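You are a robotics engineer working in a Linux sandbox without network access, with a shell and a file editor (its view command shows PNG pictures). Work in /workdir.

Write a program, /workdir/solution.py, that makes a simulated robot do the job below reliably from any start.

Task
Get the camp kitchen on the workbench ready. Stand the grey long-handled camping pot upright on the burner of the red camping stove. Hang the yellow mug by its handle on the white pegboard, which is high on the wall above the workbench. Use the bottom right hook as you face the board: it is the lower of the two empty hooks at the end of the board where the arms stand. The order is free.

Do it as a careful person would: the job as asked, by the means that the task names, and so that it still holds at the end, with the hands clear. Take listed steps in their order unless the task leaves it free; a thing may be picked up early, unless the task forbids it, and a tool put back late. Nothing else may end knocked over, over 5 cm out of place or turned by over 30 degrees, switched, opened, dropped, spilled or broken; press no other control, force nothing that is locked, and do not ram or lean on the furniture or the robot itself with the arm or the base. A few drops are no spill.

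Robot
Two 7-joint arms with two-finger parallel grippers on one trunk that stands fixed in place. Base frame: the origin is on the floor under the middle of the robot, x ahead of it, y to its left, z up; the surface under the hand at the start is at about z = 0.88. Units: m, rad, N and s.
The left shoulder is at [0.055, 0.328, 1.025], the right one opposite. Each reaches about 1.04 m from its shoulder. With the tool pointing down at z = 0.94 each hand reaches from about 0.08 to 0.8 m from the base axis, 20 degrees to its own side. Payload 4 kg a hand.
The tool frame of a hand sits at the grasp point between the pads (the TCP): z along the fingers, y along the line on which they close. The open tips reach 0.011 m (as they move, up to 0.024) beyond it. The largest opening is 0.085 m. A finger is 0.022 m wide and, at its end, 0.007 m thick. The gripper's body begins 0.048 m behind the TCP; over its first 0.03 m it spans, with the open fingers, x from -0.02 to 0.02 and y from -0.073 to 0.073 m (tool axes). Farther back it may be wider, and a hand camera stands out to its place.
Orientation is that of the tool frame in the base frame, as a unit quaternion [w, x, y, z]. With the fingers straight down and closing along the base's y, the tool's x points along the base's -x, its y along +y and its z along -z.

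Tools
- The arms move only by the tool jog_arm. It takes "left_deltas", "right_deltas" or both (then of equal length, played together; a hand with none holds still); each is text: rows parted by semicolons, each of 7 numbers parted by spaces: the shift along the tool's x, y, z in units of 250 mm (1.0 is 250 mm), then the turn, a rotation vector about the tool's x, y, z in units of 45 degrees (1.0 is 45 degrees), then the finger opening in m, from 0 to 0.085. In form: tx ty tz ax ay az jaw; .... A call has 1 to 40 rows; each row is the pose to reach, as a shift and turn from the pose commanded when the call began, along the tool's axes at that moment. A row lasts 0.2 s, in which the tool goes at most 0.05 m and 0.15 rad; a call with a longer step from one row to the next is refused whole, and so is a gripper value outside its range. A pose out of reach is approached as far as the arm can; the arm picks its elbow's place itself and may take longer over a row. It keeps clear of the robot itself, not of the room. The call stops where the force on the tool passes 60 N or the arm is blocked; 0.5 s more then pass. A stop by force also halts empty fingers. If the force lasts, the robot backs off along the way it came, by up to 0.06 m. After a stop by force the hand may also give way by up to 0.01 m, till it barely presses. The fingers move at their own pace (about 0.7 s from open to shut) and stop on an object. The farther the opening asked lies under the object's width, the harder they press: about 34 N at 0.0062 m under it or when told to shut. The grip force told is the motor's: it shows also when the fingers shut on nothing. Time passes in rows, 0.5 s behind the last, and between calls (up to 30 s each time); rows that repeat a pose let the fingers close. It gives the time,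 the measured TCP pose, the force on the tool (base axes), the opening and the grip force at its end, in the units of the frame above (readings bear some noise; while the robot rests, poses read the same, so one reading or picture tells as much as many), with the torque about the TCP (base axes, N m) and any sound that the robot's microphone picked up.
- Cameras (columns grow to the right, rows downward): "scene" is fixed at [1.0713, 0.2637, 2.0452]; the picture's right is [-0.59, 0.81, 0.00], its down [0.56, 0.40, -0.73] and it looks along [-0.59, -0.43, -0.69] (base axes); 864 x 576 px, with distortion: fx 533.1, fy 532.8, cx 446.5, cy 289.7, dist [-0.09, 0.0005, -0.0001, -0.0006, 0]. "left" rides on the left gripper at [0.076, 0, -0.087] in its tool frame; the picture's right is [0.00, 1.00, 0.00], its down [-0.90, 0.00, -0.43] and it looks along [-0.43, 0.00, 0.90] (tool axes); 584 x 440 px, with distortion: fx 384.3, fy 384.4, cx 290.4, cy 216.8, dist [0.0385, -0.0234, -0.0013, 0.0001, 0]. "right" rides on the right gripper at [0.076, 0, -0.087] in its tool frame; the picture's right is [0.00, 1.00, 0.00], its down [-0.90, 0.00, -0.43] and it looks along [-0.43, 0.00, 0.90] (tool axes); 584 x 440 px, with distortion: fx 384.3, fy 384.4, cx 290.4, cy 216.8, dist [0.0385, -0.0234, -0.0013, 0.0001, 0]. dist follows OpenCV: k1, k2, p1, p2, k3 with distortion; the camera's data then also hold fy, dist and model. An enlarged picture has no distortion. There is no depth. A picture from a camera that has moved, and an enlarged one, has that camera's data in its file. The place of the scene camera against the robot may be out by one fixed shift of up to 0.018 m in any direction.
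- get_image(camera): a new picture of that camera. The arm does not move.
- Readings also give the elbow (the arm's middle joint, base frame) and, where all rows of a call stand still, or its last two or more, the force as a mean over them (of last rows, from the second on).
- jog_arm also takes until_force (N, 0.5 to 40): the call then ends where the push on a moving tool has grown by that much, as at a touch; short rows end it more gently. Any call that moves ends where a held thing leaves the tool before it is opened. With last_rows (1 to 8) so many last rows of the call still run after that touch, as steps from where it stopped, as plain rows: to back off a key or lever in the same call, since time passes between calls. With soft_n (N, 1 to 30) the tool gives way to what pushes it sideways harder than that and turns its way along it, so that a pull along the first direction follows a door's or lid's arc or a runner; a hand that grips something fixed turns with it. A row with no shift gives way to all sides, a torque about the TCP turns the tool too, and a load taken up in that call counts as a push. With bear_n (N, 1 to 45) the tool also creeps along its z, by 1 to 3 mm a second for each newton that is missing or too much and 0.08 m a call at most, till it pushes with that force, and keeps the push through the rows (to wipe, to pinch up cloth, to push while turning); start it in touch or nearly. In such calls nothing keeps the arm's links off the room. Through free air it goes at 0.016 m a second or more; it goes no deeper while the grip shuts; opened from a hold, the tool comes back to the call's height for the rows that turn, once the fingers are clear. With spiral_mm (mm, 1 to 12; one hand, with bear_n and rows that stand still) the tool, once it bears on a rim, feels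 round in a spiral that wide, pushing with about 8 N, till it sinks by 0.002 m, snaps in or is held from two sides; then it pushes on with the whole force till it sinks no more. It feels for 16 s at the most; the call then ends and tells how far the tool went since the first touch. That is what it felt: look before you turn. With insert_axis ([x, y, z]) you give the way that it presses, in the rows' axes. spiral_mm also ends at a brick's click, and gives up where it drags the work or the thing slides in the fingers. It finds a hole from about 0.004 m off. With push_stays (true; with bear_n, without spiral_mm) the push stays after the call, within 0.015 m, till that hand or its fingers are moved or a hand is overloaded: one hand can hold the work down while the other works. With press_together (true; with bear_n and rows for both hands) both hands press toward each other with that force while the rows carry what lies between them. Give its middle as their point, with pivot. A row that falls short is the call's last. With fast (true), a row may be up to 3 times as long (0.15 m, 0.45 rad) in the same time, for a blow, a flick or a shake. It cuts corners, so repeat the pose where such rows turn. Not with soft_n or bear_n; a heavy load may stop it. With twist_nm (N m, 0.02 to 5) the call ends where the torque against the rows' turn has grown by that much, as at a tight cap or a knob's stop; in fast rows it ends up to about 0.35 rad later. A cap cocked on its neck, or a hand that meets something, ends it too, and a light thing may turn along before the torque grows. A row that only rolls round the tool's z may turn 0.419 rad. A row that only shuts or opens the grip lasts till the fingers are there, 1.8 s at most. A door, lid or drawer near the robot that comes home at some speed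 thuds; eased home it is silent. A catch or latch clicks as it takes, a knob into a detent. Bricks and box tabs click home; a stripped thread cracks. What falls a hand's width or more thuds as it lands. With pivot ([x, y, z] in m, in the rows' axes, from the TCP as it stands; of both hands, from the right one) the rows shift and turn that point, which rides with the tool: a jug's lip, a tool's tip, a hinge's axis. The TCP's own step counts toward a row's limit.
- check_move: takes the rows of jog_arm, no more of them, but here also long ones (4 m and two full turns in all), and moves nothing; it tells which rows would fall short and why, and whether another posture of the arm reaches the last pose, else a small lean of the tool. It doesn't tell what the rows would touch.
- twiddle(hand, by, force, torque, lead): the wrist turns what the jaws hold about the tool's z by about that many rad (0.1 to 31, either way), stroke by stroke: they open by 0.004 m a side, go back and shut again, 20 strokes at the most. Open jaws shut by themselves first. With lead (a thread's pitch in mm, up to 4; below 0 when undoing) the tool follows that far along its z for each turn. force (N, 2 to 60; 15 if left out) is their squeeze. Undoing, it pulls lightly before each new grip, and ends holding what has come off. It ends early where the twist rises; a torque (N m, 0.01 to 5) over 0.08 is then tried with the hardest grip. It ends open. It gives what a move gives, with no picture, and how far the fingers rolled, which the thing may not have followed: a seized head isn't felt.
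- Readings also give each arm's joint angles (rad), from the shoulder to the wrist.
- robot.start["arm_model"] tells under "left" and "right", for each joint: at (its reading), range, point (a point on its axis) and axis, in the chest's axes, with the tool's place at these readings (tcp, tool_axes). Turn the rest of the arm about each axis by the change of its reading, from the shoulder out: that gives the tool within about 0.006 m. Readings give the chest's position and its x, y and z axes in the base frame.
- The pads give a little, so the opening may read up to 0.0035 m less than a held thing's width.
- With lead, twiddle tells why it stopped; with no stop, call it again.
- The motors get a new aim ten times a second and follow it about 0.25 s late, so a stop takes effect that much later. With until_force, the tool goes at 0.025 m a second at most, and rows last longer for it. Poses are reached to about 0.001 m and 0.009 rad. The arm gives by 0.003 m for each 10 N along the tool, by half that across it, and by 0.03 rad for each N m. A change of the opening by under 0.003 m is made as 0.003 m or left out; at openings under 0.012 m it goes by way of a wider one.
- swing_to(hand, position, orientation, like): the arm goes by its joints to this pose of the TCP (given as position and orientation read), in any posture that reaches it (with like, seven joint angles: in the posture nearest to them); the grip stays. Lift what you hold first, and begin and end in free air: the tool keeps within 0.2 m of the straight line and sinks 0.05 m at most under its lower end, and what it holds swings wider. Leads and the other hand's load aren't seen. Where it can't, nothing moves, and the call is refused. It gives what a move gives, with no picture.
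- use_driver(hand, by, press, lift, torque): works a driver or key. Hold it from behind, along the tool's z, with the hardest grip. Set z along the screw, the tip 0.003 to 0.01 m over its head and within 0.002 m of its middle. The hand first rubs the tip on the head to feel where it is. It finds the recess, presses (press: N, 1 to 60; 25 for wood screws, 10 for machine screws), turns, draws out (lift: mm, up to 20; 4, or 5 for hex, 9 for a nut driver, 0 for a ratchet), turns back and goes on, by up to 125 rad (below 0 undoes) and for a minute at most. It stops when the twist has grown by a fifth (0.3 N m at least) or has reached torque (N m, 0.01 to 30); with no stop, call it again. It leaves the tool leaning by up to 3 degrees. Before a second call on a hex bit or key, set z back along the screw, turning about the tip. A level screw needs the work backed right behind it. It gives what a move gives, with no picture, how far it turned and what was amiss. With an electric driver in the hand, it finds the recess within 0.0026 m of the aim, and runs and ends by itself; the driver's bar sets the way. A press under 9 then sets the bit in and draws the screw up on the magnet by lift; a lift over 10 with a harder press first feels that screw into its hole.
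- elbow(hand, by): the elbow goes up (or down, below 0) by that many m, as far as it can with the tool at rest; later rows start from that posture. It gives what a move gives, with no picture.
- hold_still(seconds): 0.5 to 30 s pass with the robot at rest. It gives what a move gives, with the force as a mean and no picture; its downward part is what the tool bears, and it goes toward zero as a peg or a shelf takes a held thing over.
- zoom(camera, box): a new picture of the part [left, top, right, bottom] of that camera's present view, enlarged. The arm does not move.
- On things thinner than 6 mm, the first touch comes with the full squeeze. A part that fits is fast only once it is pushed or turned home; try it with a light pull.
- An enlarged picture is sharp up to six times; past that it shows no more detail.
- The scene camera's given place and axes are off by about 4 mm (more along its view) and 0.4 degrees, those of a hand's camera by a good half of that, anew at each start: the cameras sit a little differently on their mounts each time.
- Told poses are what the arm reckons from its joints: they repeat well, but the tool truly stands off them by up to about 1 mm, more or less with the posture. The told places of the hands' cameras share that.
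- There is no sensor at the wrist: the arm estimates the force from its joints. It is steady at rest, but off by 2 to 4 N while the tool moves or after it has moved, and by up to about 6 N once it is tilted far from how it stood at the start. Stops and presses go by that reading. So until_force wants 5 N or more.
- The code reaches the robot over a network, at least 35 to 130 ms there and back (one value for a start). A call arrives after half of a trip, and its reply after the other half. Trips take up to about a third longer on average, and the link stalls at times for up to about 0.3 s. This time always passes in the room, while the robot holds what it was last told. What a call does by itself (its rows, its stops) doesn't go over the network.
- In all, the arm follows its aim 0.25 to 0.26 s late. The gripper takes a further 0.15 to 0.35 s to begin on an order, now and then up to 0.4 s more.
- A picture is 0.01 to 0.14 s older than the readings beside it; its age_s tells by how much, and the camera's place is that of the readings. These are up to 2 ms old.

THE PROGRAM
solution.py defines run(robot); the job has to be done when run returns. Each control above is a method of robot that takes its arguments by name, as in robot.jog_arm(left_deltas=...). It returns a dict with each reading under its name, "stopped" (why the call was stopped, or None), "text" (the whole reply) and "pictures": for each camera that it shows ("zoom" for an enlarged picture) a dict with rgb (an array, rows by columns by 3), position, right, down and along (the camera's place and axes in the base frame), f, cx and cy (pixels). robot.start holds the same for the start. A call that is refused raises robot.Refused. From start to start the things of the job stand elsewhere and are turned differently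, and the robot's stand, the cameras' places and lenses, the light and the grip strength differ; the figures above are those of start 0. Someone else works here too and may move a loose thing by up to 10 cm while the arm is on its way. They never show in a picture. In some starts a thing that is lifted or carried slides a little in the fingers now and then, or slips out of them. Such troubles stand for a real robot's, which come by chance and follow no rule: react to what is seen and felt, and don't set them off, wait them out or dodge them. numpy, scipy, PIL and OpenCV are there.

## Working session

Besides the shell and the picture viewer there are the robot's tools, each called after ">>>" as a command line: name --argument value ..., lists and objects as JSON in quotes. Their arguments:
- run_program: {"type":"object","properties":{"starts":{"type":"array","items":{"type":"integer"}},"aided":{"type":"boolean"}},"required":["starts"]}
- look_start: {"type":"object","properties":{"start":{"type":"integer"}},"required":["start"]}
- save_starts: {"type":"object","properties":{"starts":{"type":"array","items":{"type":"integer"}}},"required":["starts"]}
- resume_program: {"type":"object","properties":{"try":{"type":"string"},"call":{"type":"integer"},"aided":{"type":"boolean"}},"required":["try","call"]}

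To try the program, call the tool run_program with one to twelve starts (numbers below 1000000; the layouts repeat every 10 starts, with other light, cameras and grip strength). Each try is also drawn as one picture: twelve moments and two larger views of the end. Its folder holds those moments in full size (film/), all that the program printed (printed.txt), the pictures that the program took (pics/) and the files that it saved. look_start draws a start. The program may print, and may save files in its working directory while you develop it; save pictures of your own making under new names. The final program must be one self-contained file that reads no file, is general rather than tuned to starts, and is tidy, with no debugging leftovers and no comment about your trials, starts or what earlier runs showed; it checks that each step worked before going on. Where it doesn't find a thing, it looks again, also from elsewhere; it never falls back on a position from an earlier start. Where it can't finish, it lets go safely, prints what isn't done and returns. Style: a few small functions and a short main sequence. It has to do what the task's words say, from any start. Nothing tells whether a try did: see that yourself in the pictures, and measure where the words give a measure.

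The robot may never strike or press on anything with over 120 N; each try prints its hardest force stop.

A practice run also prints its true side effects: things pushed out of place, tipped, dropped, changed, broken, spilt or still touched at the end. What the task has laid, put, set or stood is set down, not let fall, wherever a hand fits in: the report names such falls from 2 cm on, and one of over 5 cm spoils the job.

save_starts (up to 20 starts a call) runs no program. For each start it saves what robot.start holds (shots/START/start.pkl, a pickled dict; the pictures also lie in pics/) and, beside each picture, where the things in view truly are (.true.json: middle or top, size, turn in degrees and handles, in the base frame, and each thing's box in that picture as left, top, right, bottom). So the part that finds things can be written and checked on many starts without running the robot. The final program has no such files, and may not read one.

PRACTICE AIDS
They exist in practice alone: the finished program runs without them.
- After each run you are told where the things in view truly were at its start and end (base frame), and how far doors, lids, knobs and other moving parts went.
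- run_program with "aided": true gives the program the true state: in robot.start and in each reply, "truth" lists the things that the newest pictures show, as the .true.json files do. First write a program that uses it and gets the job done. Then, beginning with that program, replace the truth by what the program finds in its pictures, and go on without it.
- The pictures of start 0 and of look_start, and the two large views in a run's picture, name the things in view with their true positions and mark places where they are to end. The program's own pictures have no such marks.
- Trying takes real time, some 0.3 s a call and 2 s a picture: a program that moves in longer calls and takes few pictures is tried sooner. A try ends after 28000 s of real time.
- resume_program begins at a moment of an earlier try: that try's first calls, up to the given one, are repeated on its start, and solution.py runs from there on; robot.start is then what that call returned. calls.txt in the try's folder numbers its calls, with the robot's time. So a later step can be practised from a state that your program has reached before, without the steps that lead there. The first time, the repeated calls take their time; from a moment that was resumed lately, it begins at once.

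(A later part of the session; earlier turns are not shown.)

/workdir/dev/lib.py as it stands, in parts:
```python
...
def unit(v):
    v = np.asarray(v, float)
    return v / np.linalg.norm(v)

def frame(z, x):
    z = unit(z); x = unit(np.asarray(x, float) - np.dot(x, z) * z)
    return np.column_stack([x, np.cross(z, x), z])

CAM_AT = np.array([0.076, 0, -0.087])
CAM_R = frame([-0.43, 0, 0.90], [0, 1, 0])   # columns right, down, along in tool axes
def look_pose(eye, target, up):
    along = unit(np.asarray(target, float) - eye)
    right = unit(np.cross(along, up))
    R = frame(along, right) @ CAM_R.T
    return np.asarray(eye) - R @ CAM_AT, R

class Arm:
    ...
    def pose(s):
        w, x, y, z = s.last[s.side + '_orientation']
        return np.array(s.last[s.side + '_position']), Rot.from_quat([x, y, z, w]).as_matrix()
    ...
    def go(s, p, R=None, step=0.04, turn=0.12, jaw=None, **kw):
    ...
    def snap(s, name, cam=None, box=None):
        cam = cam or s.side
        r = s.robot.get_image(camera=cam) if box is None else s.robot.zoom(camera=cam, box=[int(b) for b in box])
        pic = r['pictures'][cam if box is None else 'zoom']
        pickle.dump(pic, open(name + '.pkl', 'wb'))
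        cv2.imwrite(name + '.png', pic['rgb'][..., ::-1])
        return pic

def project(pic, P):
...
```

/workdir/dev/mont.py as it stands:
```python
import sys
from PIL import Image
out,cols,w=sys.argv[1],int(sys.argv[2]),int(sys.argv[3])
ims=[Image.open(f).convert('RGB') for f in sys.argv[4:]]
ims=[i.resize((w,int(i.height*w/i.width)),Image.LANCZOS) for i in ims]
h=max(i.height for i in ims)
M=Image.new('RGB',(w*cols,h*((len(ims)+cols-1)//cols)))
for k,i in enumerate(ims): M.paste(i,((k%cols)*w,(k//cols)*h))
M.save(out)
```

```bash
cd /workdir; cat > dev/kin.py <<'EOF'
exec(open('/workdir/dev/lib.py').read())
np.set_printoptions(precision=3,suppress=True,linewidth=200)
S=pickle.load(open('/workdir/shots/0/start.pkl','rb'))
M=S['arm_model']['right']; CH=np.array(S['chest position'])
AT=np.array(M['at']); PT=np.array(M['point'])+CH; AX=np.array(M['axis']); RNG=np.array(M['range'])
def fk(q):
    R=np.eye(3); t=np.zeros(3); P=[];A=[]
    for i in range(7):
        p=R@PT[i]+t; a=R@unit(AX[i]); P.append(p);A.append(a)
        Q=Rot.from_rotvec(a*(q[i]-AT[i])).as_matrix()
        R=Q@R; t=Q@(t-p)+p
    return R@(np.array(M['tcp'])+CH)+t, R@np.array(M['tool_axes']).T, np.array(P),np.array(A)
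def ik(p,R,q0,qref=None,it=60,w=0.1):
    q=np.array(q0,float)
    for _ in range(it):
        x,Q,P,A=fk(q)
        e=np.r_[p-x,0.3*Rot.from_matrix(R@Q.T).as_rotvec()]
        J=np.vstack([np.cross(A,x-P).T,0.3*A.T])
        Ji=J.T@np.linalg.inv(J@J.T+1e-4*np.eye(6))
        d=Ji@e
        if qref is not None: d+= (np.eye(7)-Ji@J)@(qref-q)*w
        d*=min(1,0.3/np.abs(d).max())
        q=np.clip(q+d,RNG[:,0]+0.02,RNG[:,1]-0.02)
        if qref is None and np.linalg.norm(e)<2e-4: break
    x,Q,P,A=fk(q)
    return q,np.linalg.norm(np.r_[p-x,0.3*Rot.from_matrix(R@Q.T).as_rotvec()])
def allsol(p,R,n=60,seed=0):
    rng=np.random.default_rng(seed); out=[]
    for _ in range(n):
        q0=rng.uniform(RNG[:,0],RNG[:,1]); q0[:4]=AT[:4]+rng.normal(0,0.6,4); q0=np.clip(q0,RNG[:,0],RNG[:,1])
        q,e=ik(p,R,q0)
        if e<1e-3: out.append((np.minimum(q-RNG[:,0],RNG[:,1]-q).min(),q,fk(q)[2][3]))
    return out
def Rz(a): return Rot.from_euler('z',a,degrees=True).as_matrix()
def Rx(a): return Rot.from_euler('x',a,degrees=True).as_matrix()
def Ry(a): return Rot.from_euler('y',a,degrees=True).as_matrix()
# mug frame: x=handle h, z=axis a, y = a x h = n
def grasp(phi,cam=1):
    f=np.radians(phi)
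    t=np.array([0,-np.sin(f),-np.cos(f)])
    return np.array([-0.038,0,0.088]),frame(t,[0,cam,0])
EOF
cat > dev/k1.py <<'EOF'
exec(open('/workdir/dev/kin.py').read())
def show(name,p,R,n=40):
    s=[x for x in allsol(p,R,n) if x[2][1]>-0.36 and x[2][2]>1.15]
    print(name,p,len(s))
    for sg in (1,-1):
        c=sorted([x for x in s if x[1][5]*sg>0 and x[1][1]<0],key=lambda x:-x[0])
        for m,q,e in c[:2]: print('    %.2f'%m,q,e)
for off in ([0,0,0],[0.05,-0.1,0]):
    off=np.array(off); print('=====',off)
    gp,gR=grasp(45)
    for gam in (0,25):
        Rm=Rx(gam)@frame([-1,0,0],[0,0,1])
        bar=np.array([0.632,-0.56,1.56])+off
        o=bar-Rm@[0.072,0,0.048]
        show('hook g%d'%gam,o+Rm@gp,Rm@gR)
    for yaw in (-90,-45,0,45,90,135,180,225):
        Rm=Rz(yaw); o=np.array([0.39,-0.135,0.88])+off
        show('regrasp handle yaw %d'%yaw,o+Rm@gp,Rm@gR)
    gp,gR=grasp(-30)
    Rm=Rz(-90);o=np.array([0.78,-0.12,0.888])+off
    show('first',o+Rm@gp,Rm@gR)
EOF
time python3 dev/k1.py
```

```text
===== [0 0 0]
hook g0 [ 0.592 -0.56   1.45 ] 30
    1.00 [-1.941 -0.386 -1.322  1.532  0.627  0.236  0.58 ] [ 0.11  -0.174  1.412]
    1.00 [-1.948 -0.397 -1.312  1.532  0.558  0.227  0.638] [ 0.113 -0.17   1.41 ]
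    0.93 [-2.129 -0.658 -1.082  1.534  2.094 -0.353 -1.153] [ 0.191 -0.103  1.354]
    0.86 [-2.199 -0.742 -1.003  1.535  1.879 -0.472 -1.028] [ 0.223 -0.092  1.331]
hook g25 [ 0.592 -0.514  1.46 ] 29
    1.03 [-2.02  -0.293 -1.493  1.152  0.141  0.799  0.812] [ 0.105 -0.21   1.426]
    1.03 [-2.02  -0.258 -1.559  1.152  0.244  0.806  0.749] [ 0.099 -0.223  1.43 ]
    0.78 [-2.275 -0.666 -0.947  1.155  2.206 -1.025 -1.717] [ 0.225 -0.124  1.352]
    0.74 [-2.319 -0.706 -0.887  1.156  2.104 -1.08  -1.676] [ 0.243 -0.122  1.342]
regrasp handle yaw -90 [ 0.39  -0.097  0.968] 11
    0.02 [-2.516 -0.876 -2.568  1.147 -0.516  2.022 -0.08 ] [ 0.314 -0.126  1.292]
    0.04 [-2.557 -0.859 -2.666  1.147  2.667 -1.999  3.014] [ 0.318 -0.139  1.298]
    0.02 [-2.538 -0.866 -2.622  1.146  2.648 -2.01   3.034] [ 0.316 -0.133  1.295]
regrasp handle yaw -45 [ 0.363 -0.108  0.968] 10
    0.11 [-2.352 -0.826 -2.846  1.17  -0.016  1.934  0.287] [ 0.266 -0.097  1.309]
    0.09 [-2.242 -0.861 -2.607  1.164 -0.117  1.949  0.412] [ 0.246 -0.068  1.297]
    0.05 [-2.106 -0.949 -2.264  1.155  2.868 -1.995 -2.539] [ 0.222 -0.026  1.266]
    0.02 [-2.254 -0.856 -2.636  1.163  3.034 -1.947 -2.746] [ 0.249 -0.071  1.298]
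regrasp handle yaw 0 [ 0.352 -0.135  0.968] 19
    0.51 [-1.702 -0.805 -2.195  1.524  0.035  1.529  1.038] [ 0.085 -0.024  1.313]
    0.51 [-1.7   -0.807 -2.19   1.524  0.032  1.529  1.042] [ 0.084 -0.023  1.312]
    0.08 [-1.821 -0.721 -2.444  1.528 -2.976 -1.537 -2.26 ] [ 0.113 -0.054  1.338]
    0.07 [-1.595 -0.953 -1.896  1.519  2.989 -1.553 -1.882] [0.055 0.017 1.264]
regrasp handle yaw 45 [ 0.363 -0.162  0.968] 14
    0.50 [-1.137 -0.94  -1.542  2.029 -0.244  0.882  1.963] [-0.095 -0.023  1.268]
    0.50 [-1.141 -1.05  -1.435  2.03  -0.402  0.934  2.138] [-0.103  0.     1.229]
    0.49 [-1.524 -0.43  -2.423  2.04  -2.535 -0.992 -2.11 ] [ 0.035 -0.152  1.406]
    0.46 [-1.447 -0.461 -2.312  2.037 -2.59  -0.963 -2.049] [ 0.021 -0.142  1.4  ]
regrasp handle yaw 90 [ 0.39  -0.173  0.968] 23
    0.05 [-0.943 -0.41  -1.463  2.477  0.675  0.059  1.826] [-0.051 -0.196  1.408]
    0.05 [-0.943 -0.413 -1.461  2.477  0.63   0.057  1.872] [-0.051 -0.195  1.408]
    0.05 [-0.959 -0.501 -1.397  2.477  2.125 -0.099  0.386] [-0.068 -0.166  1.391]
    0.05 [-0.969 -0.538 -1.372  2.477  1.96  -0.145  0.556] [-0.074 -0.154  1.383]
regrasp handle yaw 135 [ 0.417 -0.162  0.968] 17
    0.08 [-1.88  -0.4   -1.534  2.454 -1.534  1.047 -0.965] [ 0.101 -0.165  1.41 ]
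    0.08 [-1.891 -0.548 -1.411  2.454 -1.525  1.246 -0.966] [ 0.121 -0.114  1.381]
    0.08 [-1.893 -0.555 -1.406  2.451  1.618 -1.256  2.174] [ 0.122 -0.111  1.379]
    0.08 [-1.924 -0.676 -1.322  2.452  1.625 -1.42   2.176] [ 0.143 -0.075  1.349]
regrasp handle yaw 180 [ 0.428 -0.135  0.968] 17
    0.46 [-2.5   -0.601 -2.035  1.993 -1.176  1.587 -0.609] [ 0.246 -0.173  1.369]
    0.43 [-2.486 -0.616 -2.006  1.992 -1.185  1.608 -0.602] [ 0.248 -0.168  1.365]
    0.46 [-2.505 -0.597 -2.045  1.99   1.967 -1.581  2.528] [ 0.245 -0.175  1.37 ]
    0.45 [-2.495 -0.607 -2.024  1.99   1.961 -1.596  2.533] [ 0.247 -0.171  1.367]
regrasp handle yaw 225 [ 0.417 -0.108  0.968] 17
    0.26 [-2.685 -0.724 -2.502  1.494 -0.819  1.786 -0.448] [ 0.305 -0.191  1.338]
    0.15 [-2.576 -0.791 -2.28   1.49  -0.909  1.891 -0.363] [ 0.307 -0.155  1.317]
    0.26 [-2.691 -0.721 -2.514  1.492  2.326 -1.781  2.688] [ 0.305 -0.193  1.338]
    0.15 [-2.576 -0.791 -2.281  1.487  2.232 -1.892  2.776] [ 0.307 -0.154  1.317]
first [ 0.78  -0.082  0.976] 22
    0.72 [-2.33  -1.175 -1.587  0.928 -1.317  1.273  0.153] [ 0.32  -0.038  1.181]
    0.71 [-2.347 -1.088 -1.81   0.929 -1.103  1.161  0.113] [ 0.314 -0.053  1.215]
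    0.07 [-2.33  -1.227 -1.462  0.925  1.705 -1.342 -2.98 ] [ 0.326 -0.034  1.161]
    0.07 [-2.329 -1.203 -1.52   0.925  1.76  -1.311 -2.984] [ 0.323 -0.036  1.17 ]
===== [ 0.05 -0.1   0.  ]
hook g0 [ 0.642 -0.66   1.45 ] 24
    0.49 [-2.568 -0.405 -1.717  1.358 -0.365  0.138  1.532] [ 0.197 -0.226  1.409]
    0.48 [-2.569 -0.402 -1.722  1.358 -0.34   0.137  1.51 ] [ 0.197 -0.227  1.41 ]
    0.51 [-2.548 -0.473 -1.593  1.356  2.27  -0.195 -1.187] [ 0.217 -0.21   1.397]
    0.50 [-2.557 -0.435 -1.66   1.356  2.52  -0.16  -1.39 ] [ 0.206 -0.219  1.404]
hook g25 [ 0.642 -0.614  1.46 ] 26
    0.41 [-2.64  -0.495 -1.497  0.979 -0.693  0.855  1.347] [ 0.235 -0.222  1.392]
    0.41 [-2.641 -0.467 -1.561  0.979 -0.608  0.831  1.308] [ 0.225 -0.226  1.398]
    0.41 [-2.645 -0.444 -1.619  0.977  2.608 -0.814 -1.871] [ 0.218 -0.231  1.402]
    0.36 [-2.695 -0.653 -1.172  0.978  2.015 -1.031 -1.64 ] [ 0.291 -0.209  1.356]
regrasp handle yaw -90 [ 0.44  -0.197  0.968] 8
    0.02 [-2.892 -0.866 -2.986  1.069  2.935 -1.998  3.034] [ 0.367 -0.233  1.297]
    0.02 [-2.892 -0.866 -2.986  1.069  2.935 -1.998  3.034] [ 0.367 -0.233  1.297]
regrasp handle yaw -45 [ 0.413 -0.208  0.968] 20
    0.19 [-2.41  -0.833 -2.587  1.232  0.008  1.849  0.594] [ 0.282 -0.108  1.305]
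    0.19 [-2.372 -0.851 -2.501  1.23  -0.032  1.852  0.641] [ 0.277 -0.096  1.299]
    0.02 [-2.518 -0.797 -2.814  1.237 -3.034 -1.849 -2.668] [ 0.295 -0.139  1.317]
    0.02 [-2.518 -0.797 -2.815  1.237 -3.034 -1.849 -2.669] [ 0.295 -0.139  1.317]
regrasp handle yaw 0 [ 0.402 -0.235  0.968] 19
    0.73 [-1.775 -0.833 -1.969  1.676  0.002  1.31   1.313] [ 0.11  -0.018  1.303]
    0.73 [-1.753 -0.872 -1.903  1.675 -0.049  1.314  1.371] [ 0.105 -0.007  1.291]
    0.18 [-1.968 -0.656 -2.384  1.683 -2.874 -1.336 -2.129] [ 0.146 -0.084  1.356]
    0.12 [-1.913 -0.69  -2.283  1.681 -2.93  -1.325 -2.065] [ 0.136 -0.069  1.346]
regrasp handle yaw 45 [ 0.413 -0.262  0.968] 16
    0.33 [-1.344 -0.82  -1.517  2.197 -0.236  0.577  2.192] [-0.021 -0.029  1.307]
    0.33 [-1.372 -0.629 -1.715  2.197  0.217  0.564  1.717] [-0.002 -0.085  1.361]
    0.33 [-1.391 -1.114 -1.267  2.196  2.392 -0.784 -0.401] [-0.018  0.042  1.205]
    0.33 [-1.412 -1.178 -1.213  2.196  2.316 -0.85  -0.316] [-0.011  0.055  1.18 ]
regrasp handle yaw 90 [ 0.44  -0.273  0.968] 0
regrasp handle yaw 135 [ 0.467 -0.262  0.968] 14
    0.24 [-2.535 -0.449 -1.824  2.288 -1.382  1.261 -0.822] [ 0.207 -0.212  1.401]
    0.24 [-2.538 -0.446 -1.83   2.288 -1.381  1.257 -0.823] [ 0.206 -0.213  1.402]
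    0.25 [-2.466 -0.63  -1.601  2.284  1.722 -1.504  2.348] [ 0.25  -0.163  1.361]
    0.25 [-2.479 -0.569 -1.667  2.284  1.734 -1.422  2.339] [ 0.235 -0.178  1.376]
regrasp handle yaw 180 [ 0.478 -0.235  0.968] 13
    0.25 [-2.807 -0.731 -2.058  1.776 -1.125  1.779 -0.511] [ 0.324 -0.223  1.334]
    0.25 [-2.807 -0.731 -2.058  1.776 -1.125  1.779 -0.511] [ 0.324 -0.223  1.334]
    0.21 [-2.776 -0.771 -1.985  1.773  1.988 -1.834  2.652] [ 0.333 -0.211  1.323]
    0.19 [-2.769 -0.781 -1.968  1.772  1.981 -1.848  2.657] [ 0.335 -0.208  1.32 ]
regrasp handle yaw 225 [ 0.467 -0.208  0.968] 17
    0.07 [-2.986 -0.786 -2.651  1.305 -0.68   1.868 -0.396] [ 0.354 -0.266  1.32 ]
    0.04 [-2.833 -0.87  -2.316  1.298 -0.829  2.002 -0.259] [ 0.364 -0.216  1.293]
    0.11 [-2.904 -0.824 -2.482  1.299  2.386 -1.933  2.813] [ 0.359 -0.241  1.308]
    0.05 [-2.843 -0.863 -2.342  1.296  2.323 -1.992  2.87 ] [ 0.364 -0.22   1.295]
first [ 0.83  -0.182  0.976] 21
    0.51 [-2.549 -1.238 -1.458  0.835 -1.537  1.37   0.281] [ 0.385 -0.098  1.156]
    0.50 [-2.55  -1.182 -1.61   0.835 -1.392  1.295  0.276] [ 0.379 -0.102  1.178]
    0.19 [-2.549 -1.204 -1.552  0.832  1.694 -1.324 -2.866] [ 0.381 -0.1    1.17 ]
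    0.19 [-2.55  -1.183 -1.608  0.832  1.748 -1.297 -2.869] [ 0.379 -0.102  1.178]
real	0m8.540s
user	0m8.003s
sys	0m0.193s
```

```bash
cd /workdir; cat >> dev/lib.py <<'EOF'

def Rz(a): return Rot.from_euler('z', a, degrees=True).as_matrix()
def Rx(a): return Rot.from_euler('x', a, degrees=True).as_matrix()
def Ry(a): return Rot.from_euler('y', a, degrees=True).as_matrix()
def down(az): return frame([0, 0, -1], Rz(az)[:, 0])
def mug_grasp(phi, depth=0.012):
    f = np.radians(phi)
    t = np.array([0, -np.sin(f), -np.cos(f)])
    return np.array([-0.037, 0, 0.095 - depth]), frame(t, [0, 1, 0])
def truth(r, name):
    for t in r.get('truth', []):
        if t['name'] == name: return t
def zoom_at(a, name, P, half):
    pic = a.snap(name)
    u, v = project(pic, P)
    return a.snap(name + '_z', box=[u - half, v - 0.75 * half, u + half, v + 0.75 * half])
EOF
cat > dev/e2.py <<'EOF'
def run(robot):
    a = Arm(robot)
    T = robot.start['truth']
    print(type(T))
    hook = np.array(truth(robot.start, 'bottom right pegboard hook')['top'])
    burner = np.array(truth(robot.start, 'butane table stove trivet')['top'])
    off = hook - [0.632, -0.571, 1.553]
    pot = np.array([0.374, -0.138, 0.88]) + off
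    mug = np.array([0.78, -0.1195, 0.888]) + off
    a.go([0.38, -0.25, 1.17], down(270))
    a.go([0.42, -0.2, 1.17], down(340))
    # hook views
    H = frame([0.707, -0.707, 0], [0.707, 0.707, 0])
    a.go([0.5, -0.2, 1.3], frame([0.6, -0.4, -0.6], [0.7, 0.7, 0.3]))
    a.go([0.52, -0.25, 1.5], H); a.snap('wall1')
    a.go([0.52, -0.25, 1.6], H); a.snap('wall2')
    a.go([0.57, -0.20, 1.5], H); a.snap('wall3')
    for k, e in enumerate([(-0.08, 0.26, 0.0), (-0.10, 0.26, -0.12), (-0.17, 0.24, -0.03), (-0.08, 0.27, 0.08)]):
        a.go(*look_pose(hook + e, hook, [0, 0, 1]) [:1], R=frame(-np.array(e), [0, 0, 1]) @ CAM_R.T) if False else None
        R = frame(-np.array(e), [0, 0, 1]) @ CAM_R.T
        if R[1, 0] < 0: R = frame(-np.array(e), [0, 0, -1]) @ CAM_R.T
        a.go(hook + e - R @ CAM_AT, R)
        zoom_at(a, 'hook%d' % k, hook, 90)
    a.snap('s_hook', 'scene')
    a.go([0.5, -0.2, 1.3], frame([0.6, -0.4, -0.6], [0.7, 0.7, 0.3]))
    # pot
    R = down(-20); r = Rz(70)[:, 0]
    g = pot + r * 0.069 + [0, 0, 0.086 - 0.012]
    a.go(g + [0, 0, 0.2], R); a.snap('pot_hi')
    a.go(g + [0, 0, 0.08], R, jaw=0.035); a.snap('pot_pre')
    a.go(g, step=0.02); a.snap('pot_at')
    print(robot.hold_still(seconds=0.6)['right_contact_force'])
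    r_ = a.go(g, jaw=0); print(r_['text'])
    a.go(g + [0, 0, 0.02], step=0.01); a.snap('pot_lift')
    print(robot.hold_still(seconds=0.6)['text'])
    a.go(g + [0, 0, 0.14], step=0.025)
    g2 = burner + Rz(110)[:, 0] * 0.069 + [0, 0, 0.086 - 0.012]
    a.go(g2 + [0, 0, 0.035], down(20), step=0.03); a.snap('pot_over'); a.snap('s_over', 'scene')
    a.go(g2 + [0, 0, 0.010], step=0.01)
    print(a.go(g2 + [0, 0, -0.01], step=0.002, until_force=5)['text'])
    a.go(a.pose()[0], jaw=0.035)
    a.go(g2 + [0, 0, 0.1]); a.snap('pot_done')
    # mug first grasp
    gp, gR = mug_grasp(-30, 0.008)
    Rm = Rz(-90); g = mug + Rm @ gp; R = Rm @ gR
    a.go([0.55, -0.2, 1.18], R)
    a.go(g - 0.16 * R[:, 2], R); a.snap('mug_hi')
    a.go(g - 0.08 * R[:, 2], R); a.snap('mug_pre')
    a.go(g, step=0.02); a.snap('mug_at')
    a.go(g, jaw=0)
    a.go(g + [0, 0, 0.02], step=0.01); a.snap('mug_lift')
    print(robot.hold_still(seconds=0.6)['text'])
    a.go(g + [-0.05, 0, 0.15], step=0.025)
    Rm = Rz(10); g = pot + Rm @ gp
    a.go(g + [0, 0, 0.15], Rm @ gR, step=0.03)
    a.go(g + [0, 0, 0.01], step=0.025); a.snap('mug_over')
    a.go(g + [0, 0, -0.01], step=0.002, until_force=5)
    a.go(a.pose()[0], jaw=0.035)
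    a.go(g - 0.07 * (Rm @ gR)[:, 2])
    gp, gR = mug_grasp(45, 0.006)
    g = pot + Rm @ gp; R = Rm @ gR
    a.go(g + [0, 0, 0.09], Rm @ mug_grasp(10)[1])
    a.go(g - 0.08 * R[:, 2], R); a.snap('mug2_pre')
    a.go(g, step=0.02); a.snap('mug2_at')
    u, v = project(robot.start['pictures']['scene'], g)
    a.go(g, jaw=0)
    a.snap('s_mug2', 'scene', [u - 90, v - 70, u + 90, v + 50])
    a.go(g + [0, 0, 0.02], step=0.01); r = a.snap('mug2_lift')
    print(robot.get_image(camera='scene')['truth'])
EOF
cat dev/lib.py dev/e2.py > solution.py
```

```text
(no output)
```

>>> run_program --starts '[0]' --aided true

```text
start 0: the program ran to its end; ended at 78 s after 71 calls; force stops 0; side effects: mug is still touched; picture: runs/003_start0/film.png
truly, at the start (base frame, m): camping pot middle [0.424, -0.12, 0.923], turned 110.0 degrees; butane table stove trivet top [0.515, -0.41, 0.983], turned 180.0 degrees; mug middle [0.78, -0.139, 0.936], turned -90.0 degrees; bottom right pegboard hook top [0.632, -0.571, 1.553], turned 180.0 degrees; butane table stove knob middle [0.355, -0.271, 0.918], turned to 0.0 degrees (shut 0.0, open 180.0); butane canister middle [0.353, -0.41, 0.922], turned 180.0 degrees; butane table stove canister lock middle [0.333, -0.472, 0.936], slid to 0.0 (shut 0.0, open 0.016); butane table stove middle [0.47, -0.41, 0.931], turned 180.0 degrees; chalk drawer middle [0.384, -0.562, 1.278], slid to 0.0 (shut 0.0, open 0.105); felt pads drawer middle [0.281, -0.562, 1.278], slid to 0.0 (shut 0.0, open 0.105); eyelets drawer middle [0.384, -0.562, 1.346], slid to 0.0 (shut 0.0, open 0.105); rivets drawer middle [0.281, -0.562, 1.346], slid to 0.0 (shut 0.0, open 0.105); empty seltzer can middle [0.58, -0.16, 0.941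], turned -20.0 degrees; fuses drawer middle [0.384, -0.562, 1.414], slid to 0.0 (shut 0.0, open 0.105); cotters drawer middle [0.178, -0.562, 1.346], slid to 0.0 (shut 0.0, open 0.105); can crusher lever middle [0.731, -0.329, 1.231], turned to 88.0 degrees (shut 0.0, open 88.0)
truly, at the end (base frame, m): camping pot middle [0.537, -0.348, 1.026], turned 164.0 degrees; butane table stove trivet top [0.515, -0.41, 0.983], turned 180.0 degrees; mug middle [0.392, -0.145, 0.931], turned -1.0 degrees; bottom right pegboard hook top [0.632, -0.571, 1.553], turned 180.0 degrees; butane table stove knob middle [0.355, -0.271, 0.918], turned to 0.0 degrees (shut 0.0, open 180.0); empty seltzer can middle [0.58, -0.16, 0.941], turned -20.0 degrees; empty seltzer can middle [0.58, -0.08, 0.941], turned -90.0 degrees; butane canister middle [0.353, -0.41, 0.922], turned 180.0 degrees; butane table stove middle [0.47, -0.41, 0.931], turned 180.0 degrees; butane table stove canister lock middle [0.333, -0.472, 0.936], slid to 0.0 (shut 0.0, open 0.016); can crusher ram middle [0.75, -0.25, 1.108], slid to 0.115 (shut 0.0, open 0.115)
truly, parts that move: butane table stove knob turns from 0 (shut) to 180 (open) degrees: 0 at the start, 0 to 0 on the way, 0 at the end; butane table stove canister lock slides from 0 (shut) to 16 (open) mm: 0 at the start, 0 to 0 on the way, 0 at the end; chalk drawer slides from 0 (shut) to 105 (open) mm: 0 at the start, 0 to 0 on the way, 0 at the end; felt pads drawer slides from 0 (shut) to 105 (open) mm: 0 at the start, 0 to 0 on the way, 0 at the end; eyelets drawer slides from 0 (shut) to 105 (open) mm: 0 at the start, 0 to 0 on the way, 0 at the end; rivets drawer slides from 0 (shut) to 105 (open) mm: 0 at the start, 0 to 0 on the way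, 0 at the end; fuses drawer slides from 0 (shut) to 105 (open) mm: 0 at the start, 0 to 0 on the way, 0 at the end; cotters drawer slides from 0 (shut) to 105 (open) mm: 0 at the start, 0 to 0 on the way, 0 at the end
1.1] w 0.0348 pics []
go [ 0.328 -0.089  1.026] err [-0.0006  0.0004  0.0012] ang 0.002 stop None elbow [0.083, -0.0791, 1.3621] q [-1.73, -0.632, -2.539, 1.426, 0.265, 1.681, 0.89] F [-1.6, 2.6, -2.7] w 0.0348 pics []
go [ 0.338 -0.144  0.969] err [ 0.0005  0.0012 -0.001 ] ang 0.003 stop None elbow [0.09, -0.082, 1.3639] q [-1.759, -0.625, -2.52, 1.672, 0.283, 1.424, 0.866] F [-0.8, 2.4, -2.8] w 0.0348 pics []
go [ 0.338 -0.144  0.969] err [ 0.0004 -0.0002  0.0008] ang 0.004 stop None elbow [0.0889, -0.085, 1.3659] q [-1.758, -0.616, -2.517, 1.677, 0.284, 1.422, 0.866] F [-0.4, 2.4, -1.3] w 0.012 pics []
go [ 0.338 -0.144  0.989] err [-0.0002 -0.0002 -0.0003] ang 0.008 stop None elbow [0.0859, -0.092, 1.371] q [-1.749, -0.595, -2.503, 1.649, 0.291, 1.473, 0.892] F [-1.3, 2.9, -1.9] w 0.0072 pics []
[{'name': 'camping pot', 'centre': [0.537, -0.348, 1.026], 'size': [0.14, 0.247, 0.086], 'yaw': 164.0, 'tilt': 0, 'foot_top_z': [0.983, 1.069]}, {'name': 'butane table stove trivet', 'top': [0.515, -0.41, 0.983], 'size': [0.18, 0.18], 'yaw': 180.0}, {'name': 'mug', 'centre': [0.392, -0.145, 0.931], 'size': [0.119, 0.08, 0.095], 'yaw': -1.0, 'tilt': 2, 'foot_top_z': [0.881, 0.981], 'handles': [[0.444, -0.146, 0.936]]}, {'name': 'bottom right pegboard hook', 'top': [0.632, -0.571, 1.553], 'size': [0.006, 0.042], 'yaw': 180.0}, {'name': 'butane table stove knob', 'centre': [0.355, -0.271, 0.918], 'handles': [[0.355, -0.265, 0.918]], 'moves': 'turns', 'axis': [0.0, -1.0, 0.0], 'pivot': [0.355, -0.28, 0.918], 'now': 0.0, 'shut_open': [0.0, 180.0]}, {'name': 'empty seltzer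 can', 'centre': [0.58, -0.16, 0.941], 'size': [0.066, 0.066, 0.122], 'yaw': -20.0, 'tilt': 0, 'foot_top_z': [0.88, 1.002]}, {'name': 'empty seltzer can', 'centre': [0.58, -0.08, 0.941], 'size': [0.066, 0.066, 0.122], 'yaw': -90.0, 'tilt': 0, 'foot_top_z': [0.88, 1.002]}, {'name': 'butane canister', 'centre': [0.353, -0.41, 0.922], 'size': [0.068, 0.186, 0.068], 'yaw': 180.0, 'tilt': 4, 'foot_top_z': [0.886, 0.958]}, {'name': 'butane table stove', 'centre': [0.47, -0.41, 0.931], 'size': [0.33, 0.26, 0.103], 'yaw': 180.0, 'tilt': 0, 'foot_top_z': [0.88, 0.983]}, {'name': 'butane table stove canister lock', 'centre': [0.333, -0.472, 0.936], 'handles': [[0.3, -0.355, 0.952]], 'moves': 'slides', 'axis': [0.0, 1.0, 0.0], 'now': 0.0, 'shut_open': [0.0, 0.016]}, {'name': 'can crusher ram', 'centre': [0.75, -0.25, 1.108], 'moves': 'slides', 'axis': [0.0, 0.0, 1.0], 'now': 0.115, 'shut_open': [0.0, 0.115]}]
```

```bash
cd /workdir/runs/003_start0; grep -v -E "^(left_|chest|\[\{|right_(joint|elbow|ori)|right joints)" printed.txt | sed -e 's/ pics \[\]//' | cut -c1-220; python3 ../../dev/mont.py ../../dev/a.png 4 460 pot_hi.png pot_pre.png pot_at.png pot_lift.png pot_over.png pot_done.png mug_hi.png mug_pre.png mug_at.png mug_lift.png mug_over.png mug2_pre.png mug2_at.png mug2_lift.png s_mug2.png s_over.png;  python3 ../../dev/mont.py ../../dev/b.png 4 460 wall1.png wall2.png wall3.png s_hook.png hook?.png hook?_z.png
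```

```text
<class 'list'>
go [ 0.38 -0.25  1.17] err [-0.0001  0.0002 -0.0001] ang 0.003 stop None elbow [0.068, -0.251, 1.4379] q [-1.841, -0.173, -1.801, 1.395, -0.168, 1.705, -1.557] F [-1.4, 0.1, -0.8] w 0.0851
go [ 0.42 -0.2   1.17] err [ 0.     -0.0004  0.    ] ang 0.003 stop None elbow [0.1102, -0.221, 1.428] q [-2.129, -0.274, -2.119, 1.253, -0.234, 1.738, -0.398] F [-0.2, 0.7, -1.7] w 0.0851
go [ 0.5 -0.2  1.3] err [0.0005 0.0007 0.0001] ang 0.004 stop None elbow [0.051, -0.2459, 1.4371] q [-1.649, -0.187, -2.206, 1.257, 0.649, 1.412, 0.056] F [-0.9, 0.5, -2.7] w 0.0851
go [ 0.52 -0.25  1.5 ] err [-0.0008 -0.0011  0.0004] ang 0.003 stop None elbow [0.0451, -0.1998, 1.425] q [-1.571, -0.302, -2.042, 1.169, 1.236, 1.354, 0.257] F [-2.9, 0.5, -4.2] w 0.0851
go [ 0.52 -0.25  1.6 ] err [ 0.0007  0.0003 -0.0013] ang 0.005 stop None elbow [0.092, -0.1698, 1.4129] q [-1.864, -0.382, -2.14, 0.668, 1.026, 1.4, 0.66] F [-1.9, 0.0, -3.1] w 0.0851
go [ 0.57 -0.2   1.5 ] err [-0.0004 -0.0011  0.0006] ang 0.008 stop None elbow [0.0941, -0.131, 1.395] q [-1.817, -0.485, -2.114, 0.929, 1.045, 1.309, 0.354] F [-2.1, 1.2, -1.5] w 0.0851
go [ 0.555 -0.426  1.553] err [ 0.0011  0.0005 -0.0003] ang 0.005 stop None elbow [0.059, -0.2691, 1.441] q [-1.799, -0.127, -1.97, 1.155, 1.241, 1.077, 0.419] F [-2.6, 1.3, -2.1] w 0.0851
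go [ 0.54  -0.418  1.477] err [0.0002 0.0002 0.0005] ang 0.007 stop None elbow [0.047, -0.3581, 1.445] q [-1.538, 0.079, -1.944, 1.847, 2.119, 1.278, -0.211] F [-1.9, 0.3, -2.9] w 0.0851
go [ 0.501 -0.439  1.534] err [ 0.0227  0.0284 -0.0318] ang 0.272 stop stopped in row 3 (right hand): the arm was blocked (upper arm on something outside); the commanded pose is now the measured one elbow [0.0389, -0.428
go [ 0.553 -0.412  1.603] err [ 0.0001  0.0003 -0.0001] ang 0.004 stop None elbow [0.18, -0.23, 1.4159] q [-2.548, -0.367, -2.21, 0.267, 0.398, 1.501, 0.979] F [-2.1, 1.1, -4.1] w 0.0851
go [ 0.5 -0.2  1.3] err [ 0.0009 -0.0001 -0.0002] ang 0.006 stop None elbow [0.0511, -0.248, 1.4379] q [-1.653, -0.182, -2.218, 1.265, 0.665, 1.408, 0.04] F [-0.1, -0.7, -2.3] w 0.0851
go [ 0.398 -0.073  1.154] err [ 0.0001 -0.0011  0.    ] ang 0.004 stop None elbow [0.106, -0.1789, 1.415] q [-1.963, -0.368, -2.211, 1.176, -0.293, 1.731, -0.679] F [-0.6, 0.4, -0.7] w 0.0851
go [ 0.398 -0.073  1.034] err [-0.0005  0.001  -0.0002] ang 0.001 stop None elbow [0.1041, -0.165, 1.41] q [-1.925, -0.403, -2.239, 1.529, -0.319, 1.363, -0.637] F [-0.1, 0.6, -0.7] w 0.0352
go [ 0.398 -0.073  0.954] err [0.     0.0003 0.0002] ang 0.000 stop None elbow [0.119, -0.138, 1.395] q [-1.95, -0.483, -2.271, 1.698, -0.4, 1.148, -0.559] F [-0.9, 1.5, -1.2] w 0.0352
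[-0.9, 1.9, -1.2]
go [ 0.398 -0.073  0.954] err [ 0.0004 -0.0002  0.0017] ang 0.020 stop None elbow [0.1201, -0.1342, 1.3928] q [-1.946, -0.494, -2.267, 1.681, -0.389, 1.168, -0.571] F [-0.4, 1.6, 2.5] w 0.0051
time_s: 34.6
right_position: [0.398, -0.0734, 0.9557]
right_contact_force: [-0.4, 1.6, 2.5]
right_ft_torque: [-0.97, 0.01, -0.07]
right_width: 0.0051
right_gripper_force: 31.8
hardest press of base, trunk or arm so far: 55 N
stops so far: 1
go [ 0.398 -0.073  0.974] err [-0.0007 -0.0005 -0.0017] ang 0.028 stop None elbow [0.114, -0.1461, 1.4] q [-1.939, -0.461, -2.251, 1.67, -0.389, 1.194, -0.567] F [-0.6, 1.0, -4.5] w 0.0051
time_s: 36.9
right_position: [0.3971, -0.0734, 0.9727]
right_contact_force: [-0.7, 1.4, -4.4]
right_mean force: [-0.69, 1.35, -4.37]
right_ft_torque: [-0.09, -0.2, -0.02]
right_width: 0.0051
right_gripper_force: 32.1
hardest press of base, trunk or arm so far: 55 N
stops so far: 1
go [ 0.398 -0.073  1.094] err [0.0002 0.0011 0.0004] ang 0.008 stop None elbow [0.1021, -0.176, 1.415] q [-1.936, -0.374, -2.225, 1.367, -0.297, 1.545, -0.665] F [0.3, 0.4, -4.9] w 0.0051
go [ 0.491 -0.345  1.092] err [ 0.0002  0.0007 -0.0007] ang 0.004 stop None elbow [0.1959, -0.2408, 1.4128] q [-2.658, -0.382, -2.276, 1.353, -0.286, 1.539, 0.703] F [1.1, 1.4, -4.8] w 0.0036
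go [ 0.491 -0.345  1.067] err [-0.0003 -0.0011  0.0009] ang 0.010 stop None elbow [0.1949, -0.2419, 1.4139] q [-2.663, -0.379, -2.3, 1.428, -0.283, 1.454, 0.707] F [-0.2, 1.5, -4.3] w 0.0029
go [ 0.491 -0.345  1.047] err [ 0.0006 -0.0004  0.0191] ang 0.008 stop stopped in row 4 (right hand): the force on the tool changed by as much as was asked; the commanded pose now lies on the row's line, as far along as 
time_s: 43.9
right_position: [0.492, -0.3456, 1.0661]
right_contact_force: [-1.4, 0.7, -3.2]
right_ft_torque: [-0.1, -0.27, 0.01]
right_width: 0.0029
right_gripper_force: 29.7
hardest press of base, trunk or arm so far: 55 N
stops so far: 1
stopped in row 4 (right hand): the force on the tool changed by as much as was asked; the commanded pose now lies on the row's line, as far along as the tool got
go [ 0.492 -0.346  1.066] err [-0.0001 -0.0003 -0.0011] ang 0.008 stop None elbow [0.196, -0.2409, 1.4131] q [-2.662, -0.384, -2.295, 1.431, -0.29, 1.449, 0.712] F [-0.9, 0.7, -2.1] w 0.0348
go [ 0.491 -0.345  1.157] err [-0.0001  0.0002  0.0005] ang 0.002 stop None elbow [0.1939, -0.2501, 1.4161] q [-2.704, -0.367, -2.288, 1.147, -0.281, 1.735, 0.681] F [-1.2, 0.9, -2.0] w 0.0348
go [ 0.55 -0.2   1.18] err [-0.0005  0.0005 -0.0005] ang 0.007 stop None elbow [0.0871, -0.253, 1.4379] q [-2.1, -0.18, -2.236, 1.422, -0.061, 1.096, -0.164] F [-0.6, 0.3, -2.1] w 0.0348
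go [ 0.7   -0.082  1.114] err [ 0.0011 -0.0015 -0.0005] ang 0.006 stop None elbow [0.238, -0.1369, 1.3539] q [-2.377, -0.661, -2.372, 0.956, -0.353, 1.15, -0.171] F [-0.1, -0.3, 0.0] w 0.0348
go [ 0.74  -0.082  1.044] err [-0.0006  0.0005  0.0004] ang 0.004 stop None elbow [0.2741, -0.1241, 1.3231] q [-2.429, -0.771, -2.389, 0.979, -0.438, 1.03, -0.127] F [-0.3, 0.3, -1.2] w 0.0348
go [ 0.78  -0.082  0.975] err [0.0005 0.0008 0.0001] ang 0.000 stop None elbow [0.3158, -0.1179, 1.2831] q [-2.499, -0.901, -2.442, 0.937, -0.482, 0.935, -0.112] F [0.4, -0.5, -1.9] w 0.0348
go [ 0.78  -0.082  0.975] err [-0.0005 -0.0002  0.0001] ang 0.004 stop None elbow [0.315, -0.1168, 1.283] q [-2.496, -0.899, -2.438, 0.942, -0.478, 0.934, -0.112] F [-0.1, 0.3, -1.1] w 0.0087
go [ 0.78  -0.082  0.995] err [-0.0005 -0.0004 -0.0012] ang 0.008 stop None elbow [0.314, -0.121, 1.2869] q [-2.505, -0.887, -2.431, 0.902, -0.482, 0.984, -0.115] F [0.6, -0.9, -5.5] w 0.0087
time_s: 56.7
right_position: [0.7797, -0.0826, 0.9941]
right_contact_force: [0.7, -0.9, -5.5]
right_mean force: [0.71, -0.87, -5.57]
right_ft_torque: [0.19, -0.25, 0.05]
right_width: 0.0087
right_gripper_force: 33.7
hardest press of base, trunk or arm so far: 55 N
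stops so far: 1
go [ 0.73  -0.082  1.125] err [-0.0001  0.0011  0.    ] ang 0.004 stop None elbow [0.2721, -0.1411, 1.3362] q [-2.471, -0.728, -2.405, 0.771, -0.386, 1.248, -0.18] F [-0.8, 0.3, -5.3] w 0.0087
go [ 0.338 -0.144  1.117] err [-0.0005 -0.0002  0.0004] ang 0.007 stop None elbow [0.056, -0.3121, 1.445] q [-2.435, -0.012, -2.464, 1.754, -0.524, 1.478, 1.787] F [0.0, -0.5, -4.0] w 0.0084
go [ 0.338 -0.144  0.977] err [ 0.0012  0.0008 -0.0003] ang 0.005 stop None elbow [0.1181, -0.2669, 1.4369] q [-2.512, -0.192, -2.452, 2.084, -0.7, 1.154, 2.171] F [-0.2, 1.2, -4.2] w 0.0084
go [ 0.338 -0.144  0.957] err [0.0007 0.0007 0.0128] ang 0.002 stop stopped in row 6 (right hand): the force on the tool changed by as much as was asked; the commanded pose now lies on the row's line, as far along as the
go [ 0.338 -0.144  0.97 ] err [0.     0.     0.0001] ang 0.000 stop None elbow [0.1229, -0.2641, 1.4359] q [-2.512, -0.206, -2.447, 2.098, -0.716, 1.141, 2.197] F [0.5, 0.3, -0.9] w 0.0348
go [ 0.344 -0.179  1.028] err [-0.0005 -0.0001  0.0003] ang 0.005 stop None elbow [0.0951, -0.2848, 1.4422] q [-2.513, -0.119, -2.361, 1.97, -0.599, 1.323, 2.117] F [0.1, -0.4, -0.8] w 0.0348
go [ 0.338 -0.144  1.059] err [ 0.0001 -0.0013 -0.0012] ang 0.005 stop None elbow [0.0731, -0.2569, 1.439] q [-1.972, -0.164, -2.536, 1.681, 0.07, 1.396, 1.166] F [-2.2, 0.7, -1.1] w 0.0348
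go [ 0.328 -0.089  1.026] err [-0.0006  0.0004  0.0012] ang 0.002 stop None elbow [0.083, -0.0791, 1.3621] q [-1.73, -0.632, -2.539, 1.426, 0.265, 1.681, 0.89] F [-1.6, 2.6, -2.7] w 0.0348
go [ 0.338 -0.144  0.969] err [ 0.0005  0.0012 -0.001 ] ang 0.003 stop None elbow [0.09, -0.082, 1.3639] q [-1.759, -0.625, -2.52, 1.672, 0.283, 1.424, 0.866] F [-0.8, 2.4, -2.8] w 0.0348
go [ 0.338 -0.144  0.969] err [ 0.0004 -0.0002  0.0008] ang 0.004 stop None elbow [0.0889, -0.085, 1.3659] q [-1.758, -0.616, -2.517, 1.677, 0.284, 1.422, 0.866] F [-0.4, 2.4, -1.3] w 0.012
go [ 0.338 -0.144  0.989] err [-0.0002 -0.0002 -0.0003] ang 0.008 stop None elbow [0.0859, -0.092, 1.371] q [-1.749, -0.595, -2.503, 1.649, 0.291, 1.473, 0.892] F [-1.3, 2.9, -1.9] w 0.0072
```

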